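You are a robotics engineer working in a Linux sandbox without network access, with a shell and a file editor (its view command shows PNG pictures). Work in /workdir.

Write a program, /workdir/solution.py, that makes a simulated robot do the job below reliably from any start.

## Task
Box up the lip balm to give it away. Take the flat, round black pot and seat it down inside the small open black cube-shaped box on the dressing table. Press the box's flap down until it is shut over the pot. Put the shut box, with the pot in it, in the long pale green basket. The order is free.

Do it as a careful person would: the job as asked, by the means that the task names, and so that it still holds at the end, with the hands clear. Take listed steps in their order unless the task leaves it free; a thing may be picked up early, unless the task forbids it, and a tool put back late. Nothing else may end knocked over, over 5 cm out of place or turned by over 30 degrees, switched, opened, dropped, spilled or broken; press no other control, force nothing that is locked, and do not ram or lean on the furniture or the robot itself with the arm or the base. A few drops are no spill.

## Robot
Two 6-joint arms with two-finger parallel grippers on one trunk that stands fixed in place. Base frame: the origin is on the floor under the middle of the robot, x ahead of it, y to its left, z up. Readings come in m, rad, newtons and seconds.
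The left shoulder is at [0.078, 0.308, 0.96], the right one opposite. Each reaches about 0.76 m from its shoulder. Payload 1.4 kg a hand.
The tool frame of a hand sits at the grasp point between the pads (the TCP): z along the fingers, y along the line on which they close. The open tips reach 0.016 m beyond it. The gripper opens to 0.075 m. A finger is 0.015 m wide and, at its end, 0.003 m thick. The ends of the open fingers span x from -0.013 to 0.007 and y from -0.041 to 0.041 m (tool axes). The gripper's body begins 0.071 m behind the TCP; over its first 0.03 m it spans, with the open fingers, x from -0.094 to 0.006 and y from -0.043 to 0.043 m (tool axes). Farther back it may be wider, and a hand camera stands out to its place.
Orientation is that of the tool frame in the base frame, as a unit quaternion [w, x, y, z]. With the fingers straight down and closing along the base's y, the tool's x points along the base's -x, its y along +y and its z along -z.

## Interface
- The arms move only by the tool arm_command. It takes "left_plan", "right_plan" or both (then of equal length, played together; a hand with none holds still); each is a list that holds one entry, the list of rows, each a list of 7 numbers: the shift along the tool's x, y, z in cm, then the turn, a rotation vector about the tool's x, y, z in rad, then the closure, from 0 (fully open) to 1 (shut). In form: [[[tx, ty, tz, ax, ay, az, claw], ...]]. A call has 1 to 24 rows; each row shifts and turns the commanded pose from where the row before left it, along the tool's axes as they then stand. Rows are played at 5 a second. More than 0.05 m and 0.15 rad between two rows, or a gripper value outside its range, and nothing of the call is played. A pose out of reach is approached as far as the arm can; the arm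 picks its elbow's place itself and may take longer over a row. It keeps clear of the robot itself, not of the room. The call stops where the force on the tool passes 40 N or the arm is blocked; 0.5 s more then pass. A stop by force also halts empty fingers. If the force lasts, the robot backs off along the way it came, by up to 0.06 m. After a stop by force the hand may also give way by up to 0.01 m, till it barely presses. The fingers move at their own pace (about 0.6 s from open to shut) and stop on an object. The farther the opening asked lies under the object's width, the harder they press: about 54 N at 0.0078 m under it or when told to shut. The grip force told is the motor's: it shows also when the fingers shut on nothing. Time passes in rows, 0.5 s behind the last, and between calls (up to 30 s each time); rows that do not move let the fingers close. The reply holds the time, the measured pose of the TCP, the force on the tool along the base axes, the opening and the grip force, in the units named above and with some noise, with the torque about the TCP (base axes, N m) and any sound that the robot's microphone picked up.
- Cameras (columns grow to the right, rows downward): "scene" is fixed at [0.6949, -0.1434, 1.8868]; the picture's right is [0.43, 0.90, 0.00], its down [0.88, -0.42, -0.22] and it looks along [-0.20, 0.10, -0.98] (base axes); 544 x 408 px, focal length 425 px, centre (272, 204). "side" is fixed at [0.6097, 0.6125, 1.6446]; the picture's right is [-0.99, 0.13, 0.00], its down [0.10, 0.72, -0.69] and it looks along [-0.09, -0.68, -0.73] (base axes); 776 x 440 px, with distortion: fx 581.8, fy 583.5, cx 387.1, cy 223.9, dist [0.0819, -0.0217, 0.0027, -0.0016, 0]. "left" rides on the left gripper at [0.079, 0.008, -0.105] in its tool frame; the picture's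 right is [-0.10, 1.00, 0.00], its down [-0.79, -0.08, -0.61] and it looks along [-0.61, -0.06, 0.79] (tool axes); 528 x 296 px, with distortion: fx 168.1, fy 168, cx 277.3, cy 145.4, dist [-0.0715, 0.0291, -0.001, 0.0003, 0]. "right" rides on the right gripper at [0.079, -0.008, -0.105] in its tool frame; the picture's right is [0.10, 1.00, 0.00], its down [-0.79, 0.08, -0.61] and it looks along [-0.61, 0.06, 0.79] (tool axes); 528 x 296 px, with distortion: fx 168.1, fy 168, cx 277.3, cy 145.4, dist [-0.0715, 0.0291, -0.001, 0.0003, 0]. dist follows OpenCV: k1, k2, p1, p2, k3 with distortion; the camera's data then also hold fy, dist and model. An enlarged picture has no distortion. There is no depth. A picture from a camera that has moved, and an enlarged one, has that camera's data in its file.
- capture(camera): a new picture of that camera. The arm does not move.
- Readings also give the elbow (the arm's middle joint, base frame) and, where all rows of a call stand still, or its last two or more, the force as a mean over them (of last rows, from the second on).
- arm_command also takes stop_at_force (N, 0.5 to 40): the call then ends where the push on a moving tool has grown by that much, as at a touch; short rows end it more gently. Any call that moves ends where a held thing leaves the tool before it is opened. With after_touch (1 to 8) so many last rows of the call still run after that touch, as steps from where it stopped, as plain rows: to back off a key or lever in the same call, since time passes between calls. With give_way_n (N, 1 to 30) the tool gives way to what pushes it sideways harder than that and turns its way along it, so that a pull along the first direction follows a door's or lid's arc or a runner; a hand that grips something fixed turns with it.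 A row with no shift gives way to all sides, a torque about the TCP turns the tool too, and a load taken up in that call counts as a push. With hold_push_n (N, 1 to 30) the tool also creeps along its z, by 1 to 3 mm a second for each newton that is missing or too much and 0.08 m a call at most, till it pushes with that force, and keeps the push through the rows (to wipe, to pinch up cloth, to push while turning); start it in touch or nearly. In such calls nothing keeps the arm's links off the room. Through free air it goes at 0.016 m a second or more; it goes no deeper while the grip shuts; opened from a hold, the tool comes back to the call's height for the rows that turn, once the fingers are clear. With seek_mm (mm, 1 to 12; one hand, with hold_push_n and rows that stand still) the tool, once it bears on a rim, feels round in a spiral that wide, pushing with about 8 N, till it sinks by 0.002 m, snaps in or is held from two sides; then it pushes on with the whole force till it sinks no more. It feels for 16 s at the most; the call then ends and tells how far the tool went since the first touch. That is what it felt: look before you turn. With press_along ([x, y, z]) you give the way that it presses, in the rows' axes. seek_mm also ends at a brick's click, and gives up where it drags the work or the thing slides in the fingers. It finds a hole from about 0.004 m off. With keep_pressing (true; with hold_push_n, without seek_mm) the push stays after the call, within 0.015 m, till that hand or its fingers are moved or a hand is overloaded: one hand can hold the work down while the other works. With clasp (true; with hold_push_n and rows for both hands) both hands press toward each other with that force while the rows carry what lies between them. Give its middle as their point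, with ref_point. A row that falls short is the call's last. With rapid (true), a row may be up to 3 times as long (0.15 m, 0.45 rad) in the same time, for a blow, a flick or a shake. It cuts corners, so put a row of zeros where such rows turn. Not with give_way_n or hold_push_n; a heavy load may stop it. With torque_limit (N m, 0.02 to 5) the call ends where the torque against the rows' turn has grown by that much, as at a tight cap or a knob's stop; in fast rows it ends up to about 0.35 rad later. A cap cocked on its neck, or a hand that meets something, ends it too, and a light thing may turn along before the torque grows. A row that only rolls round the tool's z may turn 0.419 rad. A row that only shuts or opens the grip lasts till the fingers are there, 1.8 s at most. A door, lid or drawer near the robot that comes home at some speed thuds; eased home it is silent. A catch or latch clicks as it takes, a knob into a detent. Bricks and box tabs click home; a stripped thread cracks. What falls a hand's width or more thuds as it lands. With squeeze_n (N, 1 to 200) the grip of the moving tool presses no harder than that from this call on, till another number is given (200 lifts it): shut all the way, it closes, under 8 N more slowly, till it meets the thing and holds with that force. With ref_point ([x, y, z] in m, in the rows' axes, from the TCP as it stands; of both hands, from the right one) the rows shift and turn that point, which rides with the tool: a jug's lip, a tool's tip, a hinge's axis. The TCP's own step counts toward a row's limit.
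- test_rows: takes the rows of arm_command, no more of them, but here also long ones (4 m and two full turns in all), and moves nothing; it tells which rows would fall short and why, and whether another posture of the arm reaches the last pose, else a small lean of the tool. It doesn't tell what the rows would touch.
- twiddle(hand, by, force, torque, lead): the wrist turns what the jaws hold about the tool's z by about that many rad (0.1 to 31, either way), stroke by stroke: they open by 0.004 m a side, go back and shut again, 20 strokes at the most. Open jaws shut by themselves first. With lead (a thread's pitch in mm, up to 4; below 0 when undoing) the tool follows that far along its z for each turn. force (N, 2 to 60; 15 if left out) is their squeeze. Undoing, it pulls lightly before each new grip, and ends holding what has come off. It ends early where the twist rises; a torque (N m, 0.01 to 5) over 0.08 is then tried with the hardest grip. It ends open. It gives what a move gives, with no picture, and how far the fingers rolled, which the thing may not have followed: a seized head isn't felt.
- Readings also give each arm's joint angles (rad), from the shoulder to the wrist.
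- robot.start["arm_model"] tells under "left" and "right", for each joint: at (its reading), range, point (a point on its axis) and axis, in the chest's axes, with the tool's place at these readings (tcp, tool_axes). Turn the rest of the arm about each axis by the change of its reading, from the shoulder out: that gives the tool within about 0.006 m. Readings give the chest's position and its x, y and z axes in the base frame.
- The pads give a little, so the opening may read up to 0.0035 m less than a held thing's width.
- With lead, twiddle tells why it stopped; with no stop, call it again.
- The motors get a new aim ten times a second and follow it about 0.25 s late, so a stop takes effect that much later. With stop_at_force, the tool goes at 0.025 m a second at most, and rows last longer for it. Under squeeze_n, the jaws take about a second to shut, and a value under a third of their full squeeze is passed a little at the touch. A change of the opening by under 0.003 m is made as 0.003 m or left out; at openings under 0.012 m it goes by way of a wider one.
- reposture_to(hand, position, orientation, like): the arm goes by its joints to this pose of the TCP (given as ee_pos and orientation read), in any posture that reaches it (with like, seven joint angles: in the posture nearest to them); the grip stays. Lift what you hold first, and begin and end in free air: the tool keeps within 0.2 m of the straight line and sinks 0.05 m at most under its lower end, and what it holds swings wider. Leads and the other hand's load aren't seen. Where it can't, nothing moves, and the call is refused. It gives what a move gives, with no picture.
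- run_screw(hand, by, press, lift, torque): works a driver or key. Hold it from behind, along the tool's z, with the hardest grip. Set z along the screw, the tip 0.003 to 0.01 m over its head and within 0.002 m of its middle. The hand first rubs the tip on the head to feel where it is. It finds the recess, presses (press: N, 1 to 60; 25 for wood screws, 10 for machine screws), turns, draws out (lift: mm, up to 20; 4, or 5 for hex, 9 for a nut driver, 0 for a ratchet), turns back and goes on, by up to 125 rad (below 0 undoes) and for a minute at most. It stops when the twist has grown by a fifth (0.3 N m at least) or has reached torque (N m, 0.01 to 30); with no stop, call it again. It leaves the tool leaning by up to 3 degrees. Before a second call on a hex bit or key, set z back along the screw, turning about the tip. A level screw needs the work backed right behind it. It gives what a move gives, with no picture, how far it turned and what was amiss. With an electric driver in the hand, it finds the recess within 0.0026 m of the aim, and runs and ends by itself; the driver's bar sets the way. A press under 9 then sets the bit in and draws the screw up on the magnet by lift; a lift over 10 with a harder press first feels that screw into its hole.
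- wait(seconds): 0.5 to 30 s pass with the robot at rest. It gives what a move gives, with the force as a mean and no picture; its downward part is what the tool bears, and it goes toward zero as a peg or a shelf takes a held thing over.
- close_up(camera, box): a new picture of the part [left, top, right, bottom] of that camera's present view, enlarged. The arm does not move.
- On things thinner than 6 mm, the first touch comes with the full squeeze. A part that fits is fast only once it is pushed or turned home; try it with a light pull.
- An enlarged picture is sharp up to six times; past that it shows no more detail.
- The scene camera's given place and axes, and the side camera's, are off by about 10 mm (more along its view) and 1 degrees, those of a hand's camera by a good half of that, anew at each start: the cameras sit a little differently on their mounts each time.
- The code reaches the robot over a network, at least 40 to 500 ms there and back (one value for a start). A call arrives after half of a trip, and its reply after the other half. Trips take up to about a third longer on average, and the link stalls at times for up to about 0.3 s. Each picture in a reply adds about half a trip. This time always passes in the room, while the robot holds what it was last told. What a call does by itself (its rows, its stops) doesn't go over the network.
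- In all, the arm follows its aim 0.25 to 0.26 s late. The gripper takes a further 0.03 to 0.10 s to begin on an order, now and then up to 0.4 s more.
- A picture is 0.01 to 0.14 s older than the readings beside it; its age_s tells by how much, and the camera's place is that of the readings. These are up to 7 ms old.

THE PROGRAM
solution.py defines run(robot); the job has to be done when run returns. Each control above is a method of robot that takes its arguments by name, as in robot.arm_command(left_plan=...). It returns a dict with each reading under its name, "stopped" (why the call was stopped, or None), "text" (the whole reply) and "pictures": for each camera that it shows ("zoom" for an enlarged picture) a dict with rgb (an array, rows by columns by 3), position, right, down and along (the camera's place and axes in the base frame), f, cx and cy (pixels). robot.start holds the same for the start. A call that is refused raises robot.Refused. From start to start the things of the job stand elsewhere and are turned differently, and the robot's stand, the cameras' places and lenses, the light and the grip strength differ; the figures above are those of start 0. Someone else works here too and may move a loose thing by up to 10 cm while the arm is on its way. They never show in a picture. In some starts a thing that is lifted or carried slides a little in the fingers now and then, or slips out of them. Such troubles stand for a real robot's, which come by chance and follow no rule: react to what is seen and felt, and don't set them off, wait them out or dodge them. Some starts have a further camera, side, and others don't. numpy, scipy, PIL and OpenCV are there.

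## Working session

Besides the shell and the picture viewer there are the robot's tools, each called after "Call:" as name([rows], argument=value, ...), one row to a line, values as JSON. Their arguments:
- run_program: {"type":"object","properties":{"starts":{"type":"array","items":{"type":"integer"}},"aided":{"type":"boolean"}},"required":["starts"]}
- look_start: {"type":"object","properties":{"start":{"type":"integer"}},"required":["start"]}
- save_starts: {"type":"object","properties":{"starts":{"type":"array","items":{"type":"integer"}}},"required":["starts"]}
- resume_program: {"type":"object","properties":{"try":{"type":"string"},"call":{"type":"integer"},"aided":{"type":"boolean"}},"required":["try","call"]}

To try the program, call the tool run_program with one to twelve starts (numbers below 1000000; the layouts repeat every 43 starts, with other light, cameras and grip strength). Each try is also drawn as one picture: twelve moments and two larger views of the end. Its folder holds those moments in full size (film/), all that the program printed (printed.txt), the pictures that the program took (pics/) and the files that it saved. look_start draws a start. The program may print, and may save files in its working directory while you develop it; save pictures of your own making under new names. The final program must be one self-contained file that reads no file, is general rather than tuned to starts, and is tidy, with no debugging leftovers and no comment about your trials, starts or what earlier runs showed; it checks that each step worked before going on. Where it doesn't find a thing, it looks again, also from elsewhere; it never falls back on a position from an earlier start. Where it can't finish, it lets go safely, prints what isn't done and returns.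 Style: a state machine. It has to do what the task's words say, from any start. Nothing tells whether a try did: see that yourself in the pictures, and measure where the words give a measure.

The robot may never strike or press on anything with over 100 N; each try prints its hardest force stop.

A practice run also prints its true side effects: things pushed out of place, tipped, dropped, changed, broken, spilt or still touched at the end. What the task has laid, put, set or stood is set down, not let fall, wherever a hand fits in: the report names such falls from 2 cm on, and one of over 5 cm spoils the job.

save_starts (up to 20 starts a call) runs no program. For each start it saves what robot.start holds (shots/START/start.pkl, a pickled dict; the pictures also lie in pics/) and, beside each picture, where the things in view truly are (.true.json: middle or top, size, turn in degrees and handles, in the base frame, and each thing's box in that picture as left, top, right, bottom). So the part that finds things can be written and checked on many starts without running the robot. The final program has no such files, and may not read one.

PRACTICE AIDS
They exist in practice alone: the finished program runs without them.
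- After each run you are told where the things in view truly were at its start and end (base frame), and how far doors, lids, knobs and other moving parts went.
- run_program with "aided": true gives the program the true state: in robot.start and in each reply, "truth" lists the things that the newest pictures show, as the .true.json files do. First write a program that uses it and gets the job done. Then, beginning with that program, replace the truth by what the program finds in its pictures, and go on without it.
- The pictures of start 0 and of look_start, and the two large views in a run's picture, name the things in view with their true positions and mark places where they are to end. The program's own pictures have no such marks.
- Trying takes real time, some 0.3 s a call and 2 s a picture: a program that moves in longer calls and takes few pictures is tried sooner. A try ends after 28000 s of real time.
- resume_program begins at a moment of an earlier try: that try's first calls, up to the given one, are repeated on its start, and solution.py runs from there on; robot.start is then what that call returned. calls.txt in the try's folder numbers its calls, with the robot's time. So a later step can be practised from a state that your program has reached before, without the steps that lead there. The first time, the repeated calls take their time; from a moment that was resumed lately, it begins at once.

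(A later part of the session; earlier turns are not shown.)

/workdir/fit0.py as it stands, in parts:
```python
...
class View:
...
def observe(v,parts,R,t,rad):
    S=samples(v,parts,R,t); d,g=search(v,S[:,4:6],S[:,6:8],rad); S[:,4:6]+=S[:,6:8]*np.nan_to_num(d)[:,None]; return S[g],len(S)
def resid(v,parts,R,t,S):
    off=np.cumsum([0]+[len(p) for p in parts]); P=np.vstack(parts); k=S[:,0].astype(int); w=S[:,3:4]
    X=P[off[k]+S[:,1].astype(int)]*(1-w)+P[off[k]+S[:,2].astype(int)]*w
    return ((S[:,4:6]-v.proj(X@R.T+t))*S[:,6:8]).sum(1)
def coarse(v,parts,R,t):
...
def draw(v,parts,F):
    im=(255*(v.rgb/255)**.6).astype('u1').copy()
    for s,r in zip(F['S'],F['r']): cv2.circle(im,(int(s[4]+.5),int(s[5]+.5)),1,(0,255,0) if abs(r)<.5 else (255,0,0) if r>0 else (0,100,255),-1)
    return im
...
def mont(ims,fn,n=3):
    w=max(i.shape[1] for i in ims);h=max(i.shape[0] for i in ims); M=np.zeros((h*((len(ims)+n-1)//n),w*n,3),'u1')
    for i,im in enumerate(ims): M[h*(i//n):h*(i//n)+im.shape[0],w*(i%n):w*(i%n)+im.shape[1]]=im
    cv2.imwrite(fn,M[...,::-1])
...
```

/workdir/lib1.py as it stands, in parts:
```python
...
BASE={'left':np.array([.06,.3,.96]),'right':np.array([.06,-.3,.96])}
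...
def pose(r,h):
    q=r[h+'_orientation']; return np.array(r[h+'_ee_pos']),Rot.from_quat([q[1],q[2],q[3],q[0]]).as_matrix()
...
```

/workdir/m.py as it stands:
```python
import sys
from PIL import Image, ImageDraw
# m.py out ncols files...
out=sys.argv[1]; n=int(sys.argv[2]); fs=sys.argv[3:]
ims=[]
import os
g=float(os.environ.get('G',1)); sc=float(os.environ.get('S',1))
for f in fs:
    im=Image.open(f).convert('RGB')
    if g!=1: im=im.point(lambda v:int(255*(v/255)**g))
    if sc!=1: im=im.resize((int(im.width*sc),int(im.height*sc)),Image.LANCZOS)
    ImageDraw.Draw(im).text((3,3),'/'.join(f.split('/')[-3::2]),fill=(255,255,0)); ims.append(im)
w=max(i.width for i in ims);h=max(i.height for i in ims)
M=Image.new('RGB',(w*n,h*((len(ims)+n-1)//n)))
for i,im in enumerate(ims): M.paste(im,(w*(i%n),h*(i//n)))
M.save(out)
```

Call:
run_program(starts=[0,1,8,9,18], aided=true)

```text
start 0: the program ran to its end; ended at 51 s after 22 calls; force stops 0; side effects: none; picture: runs/008_start0/film.png
truly, at the start (base frame, m): lip balm pot middle [0.63, 0.15, 0.764], turned -90.0 degrees; lip balm box middle [0.71, -0.12, 0.77], turned -72.0 degrees; lip balm box flap middle [0.735, -0.112, 0.813], turned to 105.0 degrees (shut 0.0, open 170.0); give away basket top [0.629, -0.395, 0.752], turned 66.0 degrees; slim liquid lipstick wand cap middle [0.26, 0.744, 0.652], turned -9.0 degrees; slim liquid lipstick wand cap middle [0.242, 0.746, 0.651], turned 17.0 degrees
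truly, at the end (base frame, m): lip balm pot middle [0.63, 0.15, 0.764], turned -90.0 degrees; lip balm box middle [0.71, -0.12, 0.77], turned -72.0 degrees; lip balm box flap middle [0.735, -0.112, 0.813], turned to 105.0 degrees (shut 0.0, open 170.0); give away basket top [0.629, -0.395, 0.752], turned 66.0 degrees; slim liquid lipstick wand cap middle [0.26, 0.744, 0.652], turned -9.0 degrees; slim liquid lipstick wand cap middle [0.242, 0.746, 0.651], turned 17.0 degrees
truly, parts that move: lip balm box flap turns from 0 (shut) to 170 (open) degrees: 105 at the start, 105 to 105 on the way, 105 at the end; lipstick carton flap turns from 0 (shut) to 170 (open) degrees: -0 at the start, -0 to -0 on the way, -0 at the end; lipstick carton flap turns from 0 (shut) to 170 (open) degrees: -0 at the start, -0 to -0 on the way, -0 at the end; lipstick carton flap turns from 0 (shut) to 170 (open) degrees: -0 at the start, -0 to -0 on the way, -0 at the end
grip left 0 w 0.0751 f 0.1
grip left 0.5 w 0.038 f 0.0
grip left 1 w 0.0 f 41.6
grip left 0 w 0.0751 f 0.1
grip right 0 w 0.0751 f 0.1
grip right 0.5 w 0.038 f 0.0
grip right 1 w 0.0 f 41.4
grip right 0 w 0.0751 f 0.1

start 1: the program ran to its end; ended at 43 s after 22 calls; force stops 0; side effects: none; picture: runs/008_start1/film.png
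truly, at the start (base frame, m): lip balm pot middle [0.68, 0.15, 0.764], turned -90.0 degrees; lip balm box middle [0.698, -0.189, 0.77], turned -15.0 degrees; lip balm box flap middle [0.705, -0.164, 0.813], turned to 105.0 degrees (shut 0.0, open 170.0); give away basket top [0.671, -0.408, 0.752], turned 7.0 degrees
truly, at the end (base frame, m): lip balm pot middle [0.68, 0.15, 0.764], turned -90.0 degrees; lip balm box middle [0.698, -0.189, 0.77], turned -15.0 degrees; lip balm box flap middle [0.705, -0.164, 0.813], turned to 105.0 degrees (shut 0.0, open 170.0); give away basket top [0.671, -0.408, 0.752], turned 7.0 degrees
truly, parts that move: lip balm box flap turns from 0 (shut) to 170 (open) degrees: 105 at the start, 105 to 105 on the way, 105 at the end; lipstick carton flap turns from 0 (shut) to 170 (open) degrees: -0 at the start, -0 to -0 on the way, -0 at the end
grip left 0 w 0.075 f 0.1
grip left 0.5 w 0.0381 f 0.1
grip left 1 w 0.0 f 43.4
grip left 0 w 0.075 f 0.1
grip right 0 w 0.075 f 0.1
grip right 0.5 w 0.037 f 0.1
grip right 1 w 0.0 f 43.3
grip right 0 w 0.075 f 0.1

start 8: the program ran to its end; ended at 46 s after 24 calls; force stops 0; side effects: none; picture: runs/008_start8/film.png
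truly, at the start (base frame, m): lip balm pot middle [0.63, 0.25, 0.764], turned -90.0 degrees; lip balm box middle [0.648, -0.042, 0.77], turned 31.0 degrees; lip balm box flap middle [0.634, -0.02, 0.813], turned to 105.0 degrees (shut 0.0, open 170.0); give away basket top [0.589, -0.322, 0.752], turned 85.0 degrees; give away basket middle [0.589, -0.322, 0.778], turned 85.0 degrees
truly, at the end (base frame, m): lip balm pot middle [0.63, 0.25, 0.764], turned -90.0 degrees; lip balm box middle [0.648, -0.042, 0.77], turned 31.0 degrees; lip balm box flap middle [0.634, -0.02, 0.813], turned to 105.0 degrees (shut 0.0, open 170.0); give away basket top [0.589, -0.322, 0.752], turned 85.0 degrees; give away basket middle [0.589, -0.322, 0.778], turned 85.0 degrees
truly, parts that move: lip balm box flap turns from 0 (shut) to 170 (open) degrees: 105 at the start, 105 to 105 on the way, 105 at the end
grip left 0 w 0.075 f 0.0
grip left 0.5 w 0.038 f 0.0
grip left 1 w 0.0 f 39.0
grip left 0 w 0.075 f 0.1
grip right 0 w 0.075 f 0.0
grip right 0.5 w 0.038 f 0.1
grip right 1 w 0.0 f 38.9
grip right 0 w 0.075 f 0.0

start 9: the program ran to its end; ended at 47 s after 24 calls; force stops 0; side effects: none; picture: runs/008_start9/film.png
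truly, at the start (base frame, m): lip balm pot middle [0.63, 0.2, 0.764], turned -90.0 degrees; lip balm box middle [0.666, -0.059, 0.77], turned -98.0 degrees; lip balm box flap middle [0.692, -0.063, 0.813], turned to 105.0 degrees (shut 0.0, open 170.0); give away basket top [0.665, -0.327, 0.752], turned 148.0 degrees
truly, at the end (base frame, m): lip balm pot middle [0.63, 0.2, 0.764], turned -90.0 degrees; lip balm box middle [0.666, -0.059, 0.77], turned -98.0 degrees; lip balm box flap middle [0.692, -0.063, 0.813], turned to 105.0 degrees (shut 0.0, open 170.0); give away basket top [0.665, -0.327, 0.752], turned 148.0 degrees
truly, parts that move: lip balm box flap turns from 0 (shut) to 170 (open) degrees: 105 at the start, 105 to 105 on the way, 105 at the end; lipstick carton flap turns from 0 (shut) to 170 (open) degrees: -0 at the start, -0 to -0 on the way, -0 at the end
grip left 0 w 0.0749 f 0.1
grip left 0.5 w 0.038 f 0.0
grip left 1 w 0.0 f 38.7
grip left 0 w 0.0746 f 0.1
grip right 0 w 0.0749 f 0.1
grip right 0.5 w 0.038 f 0.1
grip right 1 w 0.0 f 38.9
grip right 0 w 0.0749 f 0.1

start 18: the program ran to its end; ended at 48 s after 24 calls; force stops 0; side effects: none; picture: runs/008_start18/film.png
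truly, at the start (base frame, m): lip balm pot middle [0.68, 0.2, 0.764], turned -90.0 degrees; lip balm box middle [0.763, -0.089, 0.77], turned -72.0 degrees; lip balm box flap middle [0.788, -0.081, 0.813], turned to 105.0 degrees (shut 0.0, open 170.0); give away basket top [0.738, -0.276, 0.752], turned -151.0 degrees
truly, at the end (base frame, m): lip balm pot middle [0.68, 0.2, 0.764], turned -90.0 degrees; lip balm box middle [0.763, -0.089, 0.77], turned -72.0 degrees; lip balm box flap middle [0.788, -0.081, 0.813], turned to 105.0 degrees (shut 0.0, open 170.0); give away basket top [0.738, -0.276, 0.752], turned -151.0 degrees
truly, parts that move: lip balm box flap turns from 0 (shut) to 170 (open) degrees: 105 at the start, 105 to 105 on the way, 105 at the end
grip left 0 w 0.075 f 0.1
grip left 0.5 w 0.038 f 0.2
grip left 1 w 0.0 f 45.5
grip left 0 w 0.0747 f 0.1
grip right 0 w 0.075 f 0.0
grip right 0.5 w 0.038 f 0.1
grip right 1 w 0.0 f 44.9
grip right 0 w 0.075 f 0.2
```

```bash
cd /workdir; G=.7 S=.75 python3 m.py v/a.png 4 runs/008_start0/pics/*zoom.png runs/008_start1/pics/*zoom.png
```

```text
(no output)
```

View /workdir/v/a.png

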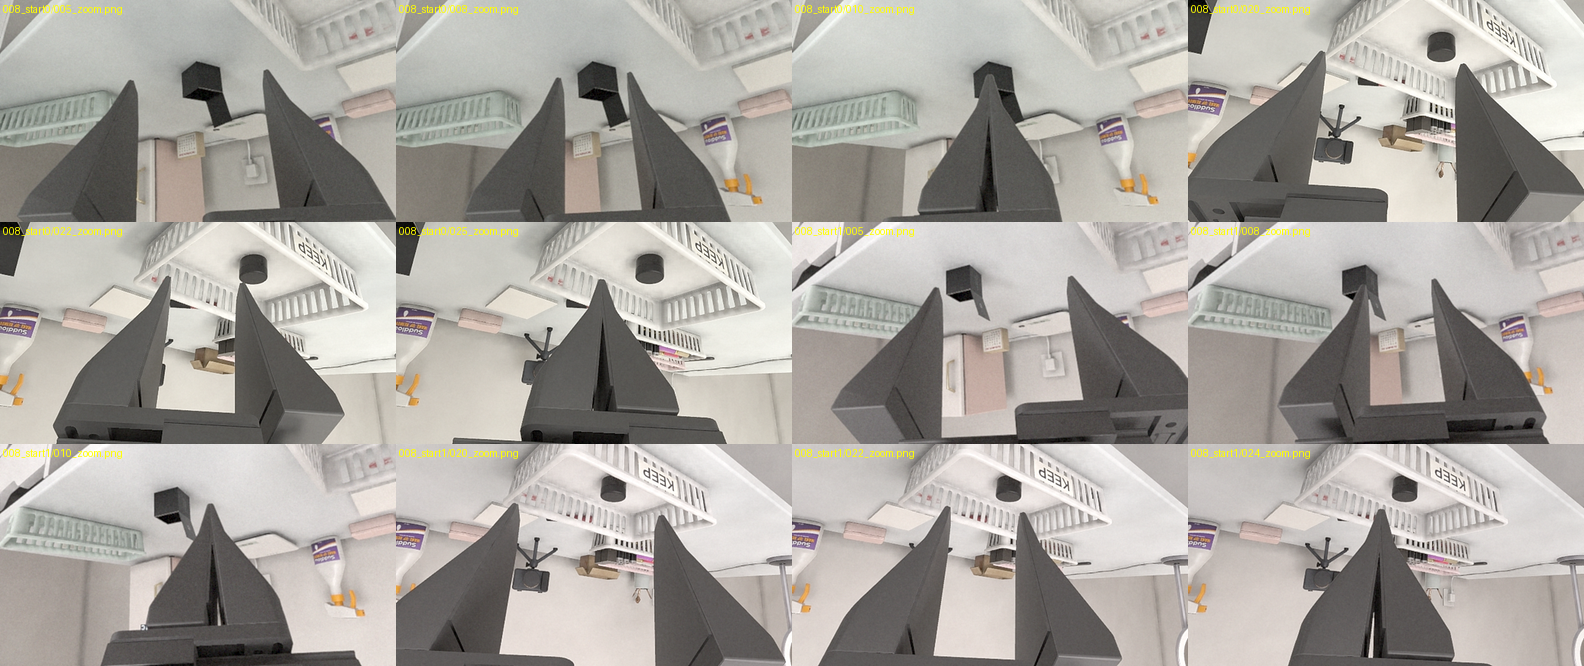

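```bash
cd /workdir; cat > cal1.py <<'E'
from fit0 import *
import glob
# stations: z, xfront, xback, yin, yout
F0=np.array([[.016,.0055,-.005,.0003,.0027],[.0145,.0068,-.0068,0,.0033],[-.012,.0068,-.026,0,.007],[-.038,.0068,-.046,.001,.0165]])
def fingers(F,w):
    out=[]
    for s in(-1,1):
        ring=[np.array([[x,s*(w/2+y),z] for x in(xf,xb) for y in(yi,yo)]) for z,xf,xb,yi,yo in F]
        out+=[np.vstack(ring[:3]),np.vstack(ring[2:])]
    return out
def keep(S,parts):
    # drop the cut at the root
    k=S[:,0].astype(int); return ~((k%2==1)&(S[:,1]>=4)&(S[:,2]>=4))
D=[]
for f in sorted(glob.glob('runs/008_*/log.pkl')):
    st,log,jl=pickle.load(open(f,'rb'))
    for h in BASE:
        L=[]
        for cam,tag,r,s in log:
            if cam!=h: continue
            v=View(r['pictures']['zoom']); p,R=pose(s,h); v.pos=R.T@(v.pos-p); v.R=R.T@v.R; L.append((v,s[h+'_grip_width']))
        D.append((f,h,L))
T=lambda x:(Rot.from_rotvec(x[3:]).as_matrix(),x[:3])
X=np.zeros((len(D),6))
for i,(f,h,L) in enumerate(D):
    v,w=L[0]; best=None
    mx,t=coarse(v,fingers(F0,w),np.eye(3),np.zeros(3)); X[i,:3]=t
    print(f,h,v.pos,mx,t*1000)
g=F0.copy(); sig=np.array([[1e-5,1e-3,.002,.001,.001],[.001,1e-5,.002,1e-5,.001],[.004,.0005,.004,.0005,.003],[1e-5,.001,.004,.002,.004]])
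for rad in(14,10,6,4,2.5,2.5):
    S=[[observe(v,fingers(g,w),*T(x),rad)[0] for v,w in L] for (f,h,L),x in zip(D,X)]
    S=[[s[keep(s,0)] for s in l] for l in S]
    def fun(y):
        G=y[:20].reshape(4,5); Y=y[20:].reshape(-1,6)
        o=[((G-F0)/sig).ravel()*3]
        for (f,h,L),x,l in zip(D,Y,S):
            R,t=T(x); c=L[0][0].pos
            o+=[resid(v,fingers(G,w),R,t,s)+.3 for (v,w),s in zip(L,l)]+[3*x[3:]/.007,(R.T@(c-t)-c)/.004]
        return np.concatenate(o)
    r=least_squares(fun,np.r_[g.ravel(),X.ravel()],loss='soft_l1' if rad>5 else 'cauchy',f_scale=max(.5,rad/6),x_scale=np.r_[sig.ravel(),([.001]*3+[.01]*3)*len(D)],max_nfev=12)
    g=r.x[:20].reshape(4,5); X=r.x[20:].reshape(-1,6); print(rad,np.median(np.abs(r.fun)))
print((g*1000).round(1))
ims=[]
for (f,h,L),x,l in zip(D,X,S):
    R,t=T(x); c=L[0][0].pos; print(f,h,((R.T@(c-t)-c)*1000).round(1),np.degrees(x[3:]).round(2),(t*1000).round(1))
    for (v,w),s in zip(L,l): ims.append(draw(v,0,dict(S=s,r=resid(v,fingers(g,w),R,t,s)+.3)))
mont(ims[3:9]+ims[12:15],'v/a.png')
E
python3 cal1.py
```

```text
runs/008_start0/log.pkl left [ 0.0796  0.0081 -0.1044] 0.6161214709281921 [-11.1621  -2.7317  -0.5065]
runs/008_start0/log.pkl right [ 0.0792 -0.0077 -0.105 ] 0.5690361857414246 [1.6368 1.0018 1.1892]
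runs/008_start1/log.pkl left [ 0.0796  0.0088 -0.1042] 0.5535873174667358 [-2.9848  5.7688  6.4664]
runs/008_start1/log.pkl right [ 0.0793 -0.0077 -0.1051] 0.6330467462539673 [ 0.0234 -4.8124 -7.9552]
runs/008_start18/log.pkl left [ 0.081   0.0075 -0.1045] 0.544064462184906 [17.9886  4.876  -2.511 ]
runs/008_start18/log.pkl right [ 0.0793 -0.008  -0.1053] 0.5859715938568115 [ 6.0344 -0.2333 -3.6859]
runs/008_start8/log.pkl left [ 0.0802  0.0082 -0.1046] 0.5403891801834106 [ 7.6038 -0.3418 -2.5259]
runs/008_start8/log.pkl right [ 0.0792 -0.0075 -0.1054] 0.5566393733024597 [ 7.1817  2.6487 -3.0157]
runs/008_start9/log.pkl left [ 0.0797  0.0088 -0.104 ] 0.5450760722160339 [1.4039 4.4017 1.4269]
runs/008_start9/log.pkl right [ 0.0791 -0.0075 -0.105 ] 0.5405575037002563 [ 2.0959 -0.5962  1.6555]
14 0.452309249442943
10 0.4503895275519277
6 0.3946342320491198
4 0.2958800562251782
2.5 0.31716219025395387
2.5 0.29155863911417157
[[ 16.    4.5  -6.   -0.    3.1]
 [ 12.6   6.8 -10.9  -0.    1.3]
 [-12.    6.8 -29.8   0.5   6.1]
 [-38.    7.2 -54.9   2.5  16.4]]
runs/008_start0/log.pkl left [ 8.9 -0.3 -0.1] [0.65 0.03 0.8 ] [-8.8 -2.1  0. ]
runs/008_start0/log.pkl right [-1.9 -0.  -0.5] [-0.53 -0.02 -0.24] [1.9 1.3 0.4]
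runs/008_start1/log.pkl left [ 2.  -5.7 -6.8] [ 0.01 -0.43 -0.02] [-2.8  5.7  6.2]
runs/008_start1/log.pkl right [-0.3  5.7  6.7] [-0.18  0.2  -0.29] [ 0.7 -5.  -6.4]
runs/008_start18/log.pkl left [-15.5  -6.1   7.6] [-0.17  1.01  0.84] [17.2  5.4 -6.5]
runs/008_start18/log.pkl right [-6.6  1.7  7.2] [ 0.02  0.32 -0.59] [ 7.2 -1.  -6.8]
runs/008_start8/log.pkl left [-7.3 -0.8  5.9] [-0.12  0.53  0.73] [ 8.3  0.1 -5.2]
runs/008_start8/log.pkl right [-7.2 -0.1  7.6] [-1.24  0.61 -0.49] [ 8.3  2.8 -7. ]
runs/008_start9/log.pkl left [-2.2 -5.4  0.6] [0.46 0.06 0.3 ] [ 2.3  4.2 -0.6]
runs/008_start9/log.pkl right [-1.9  1.5 -0.8] [-0.55  0.38 -0.14] [ 2.6 -0.3  1.3]
```

View /workdir/v/a.png

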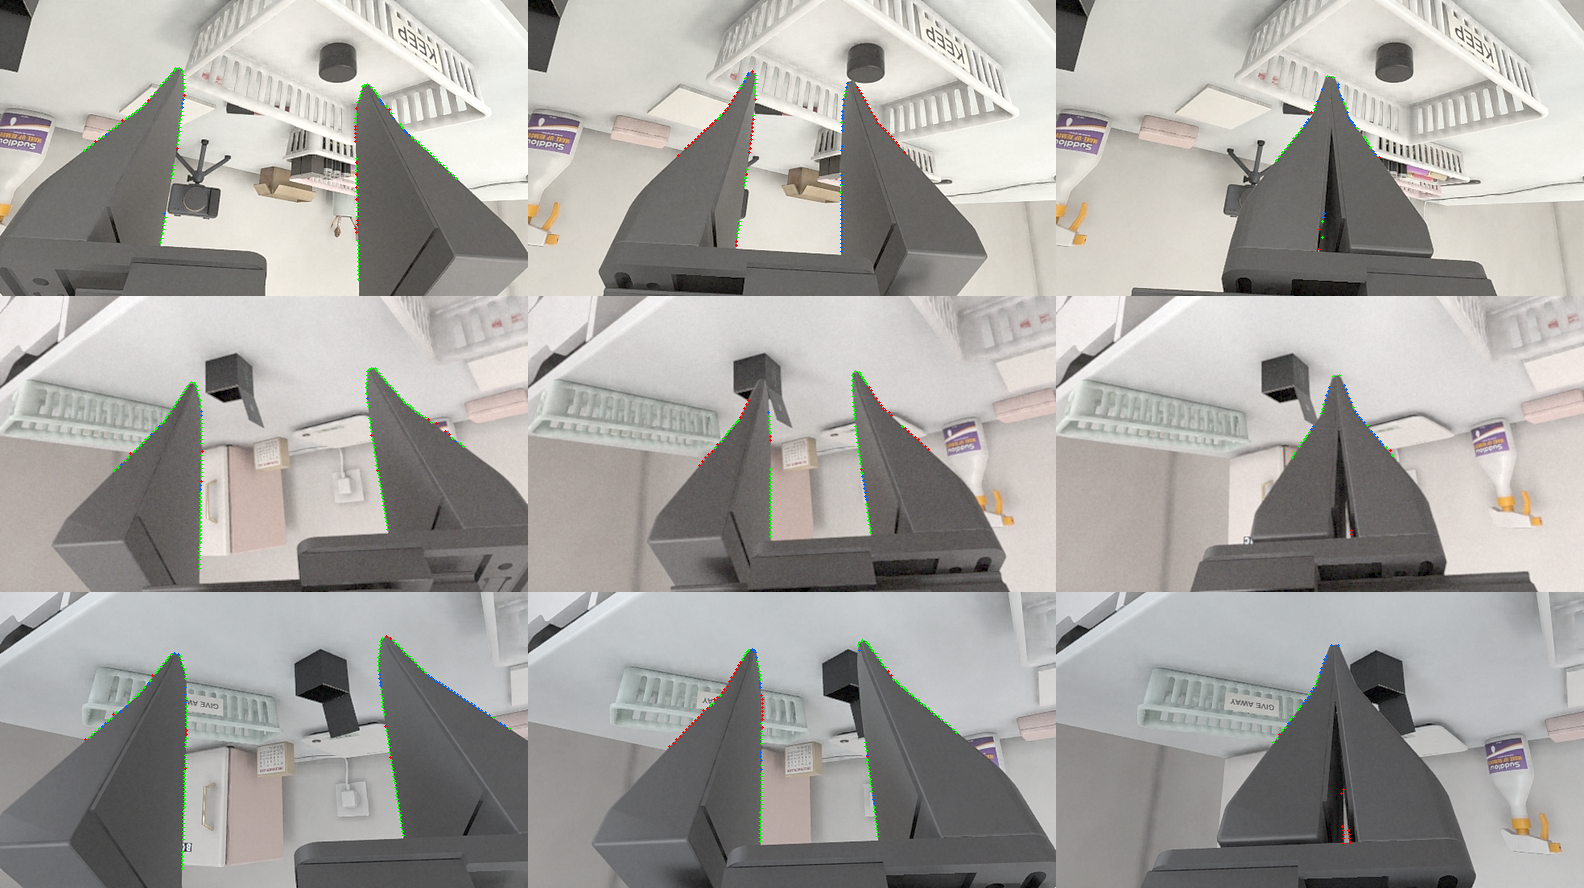

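```bash
cd /workdir; python3 - <<'E'
import re
s=open('cal1.py').read()
s=s.replace("G=y[:20].reshape(4,5); Y=y[20:].reshape(-1,6)","G=y[:20].reshape(4,5); Y=y[22:].reshape(-1,6); dw=[0,y[20],y[21]]")
s=s.replace("o+=[resid(v,fingers(G,w),R,t,s)+.3 for (v,w),s in zip(L,l)]","o+=[resid(v,fingers(G,w+d),R,t,s)+.3 for (v,w),s,d in zip(L,l,dw)]")
s=s.replace("np.r_[g.ravel(),X.ravel()]","np.r_[g.ravel(),DW[1:],X.ravel()]").replace("np.r_[sig.ravel(),","np.r_[sig.ravel(),.001,.001,")
s=s.replace("X=r.x[20:].reshape(-1,6);","X=r.x[22:].reshape(-1,6); DW[1:]=r.x[20:22]; print(DW);").replace("g=F0.copy();","DW=np.zeros(3); g=F0.copy();")
s=s.replace("observe(v,fingers(g,w),*T(x),rad)[0] for v,w in L","observe(v,fingers(g,w+d),*T(x),rad)[0] for (v,w),d in zip(L,DW)")
s=s.replace("[.0145,.0068,-.0068,0,.0033]","[.013,.0068,-.010,0,.0033]").replace("[.001,1e-5,.002,1e-5,.001]","[.0005,1e-5,.002,1e-5,.0003]")
open('cal1.py','w').write(s)
E
python3 cal1.py | tail -17
python3 - <<'E'
import pickle,cv2,numpy as np
from fit0 import mont
ims=[]
def gr(rgb):
    f=cv2.GaussianBlur(rgb.astype('f'),(0,0),1.2)+8; g=np.log(f[...,1])-.65*np.log(f[...,0])-.35*np.log(f[...,2]); g-=np.median(g[f.mean(2)>np.median(f.mean(2))])
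    return np.repeat(np.clip(100+g*1500,0,255).astype('u1')[...,None],3,2)
for run in('006_start4','006_start13'):
    st,log,jl=pickle.load(open(f'runs/{run}/log.pkl','rb'))
    L=[list(r['pictures'].values())[0]['rgb'] for cam,tag,r,s in log if tag=='bask'][:2]+[st['pictures']['scene']['rgb']]
    ims+=L+[gr(i) for i in L]
mont(ims,'v/a.png')
E
```

```text
2.5 0.17817673867471212
[ 0.      0.     -0.0022]
2.5 0.1760045665791519
[[ 16.    6.6  -4.    0.1   2.8]
 [ 13.    6.8  -8.5  -0.    3.3]
 [-11.    6.8 -27.2   0.4   7.5]
 [-38.    7.1 -54.1   2.7  18.5]]
runs/008_start0/log.pkl left [10.8  1.2 -0.1] [0.26 0.01 0.44] [-10.7  -2.3   0.1]
runs/008_start0/log.pkl right [-0.9 -1.1 -1.7] [-0.19 -0.52 -0.02] [-0.1  1.5  0.9]
runs/008_start1/log.pkl left [ 3.5 -5.5 -7.5] [-0.01 -0.69 -0.06] [-4.8  5.7  6.5]
runs/008_start1/log.pkl right [1.3 5.7 6.4] [-0.13  0.04 -0.32] [-1.3 -5.  -6.3]
runs/008_start18/log.pkl left [-14.4  -4.9   6.8] [-0.53  0.53  0.51] [15.4  5.2 -6.1]
runs/008_start18/log.pkl right [-5.3  1.3  6.5] [ 0.19 -0.02 -0.52] [ 5.3 -0.9 -6.5]
runs/008_start8/log.pkl left [-6.1 -0.   5. ] [-0.39  0.1   0.56] [ 6.4 -0.  -4.8]
runs/008_start8/log.pkl right [-6.  -1.   6.6] [-0.93  0.18 -0.28] [ 6.3  2.9 -6.6]
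runs/008_start9/log.pkl left [-0.6 -4.5  0.1] [ 0.21 -0.12  0.04] [ 0.4  4.  -0.3]
runs/008_start9/log.pkl right [-0.5  0.8 -1.4] [-0.29  0.06 -0.02] [ 0.7 -0.2  1.5]
```

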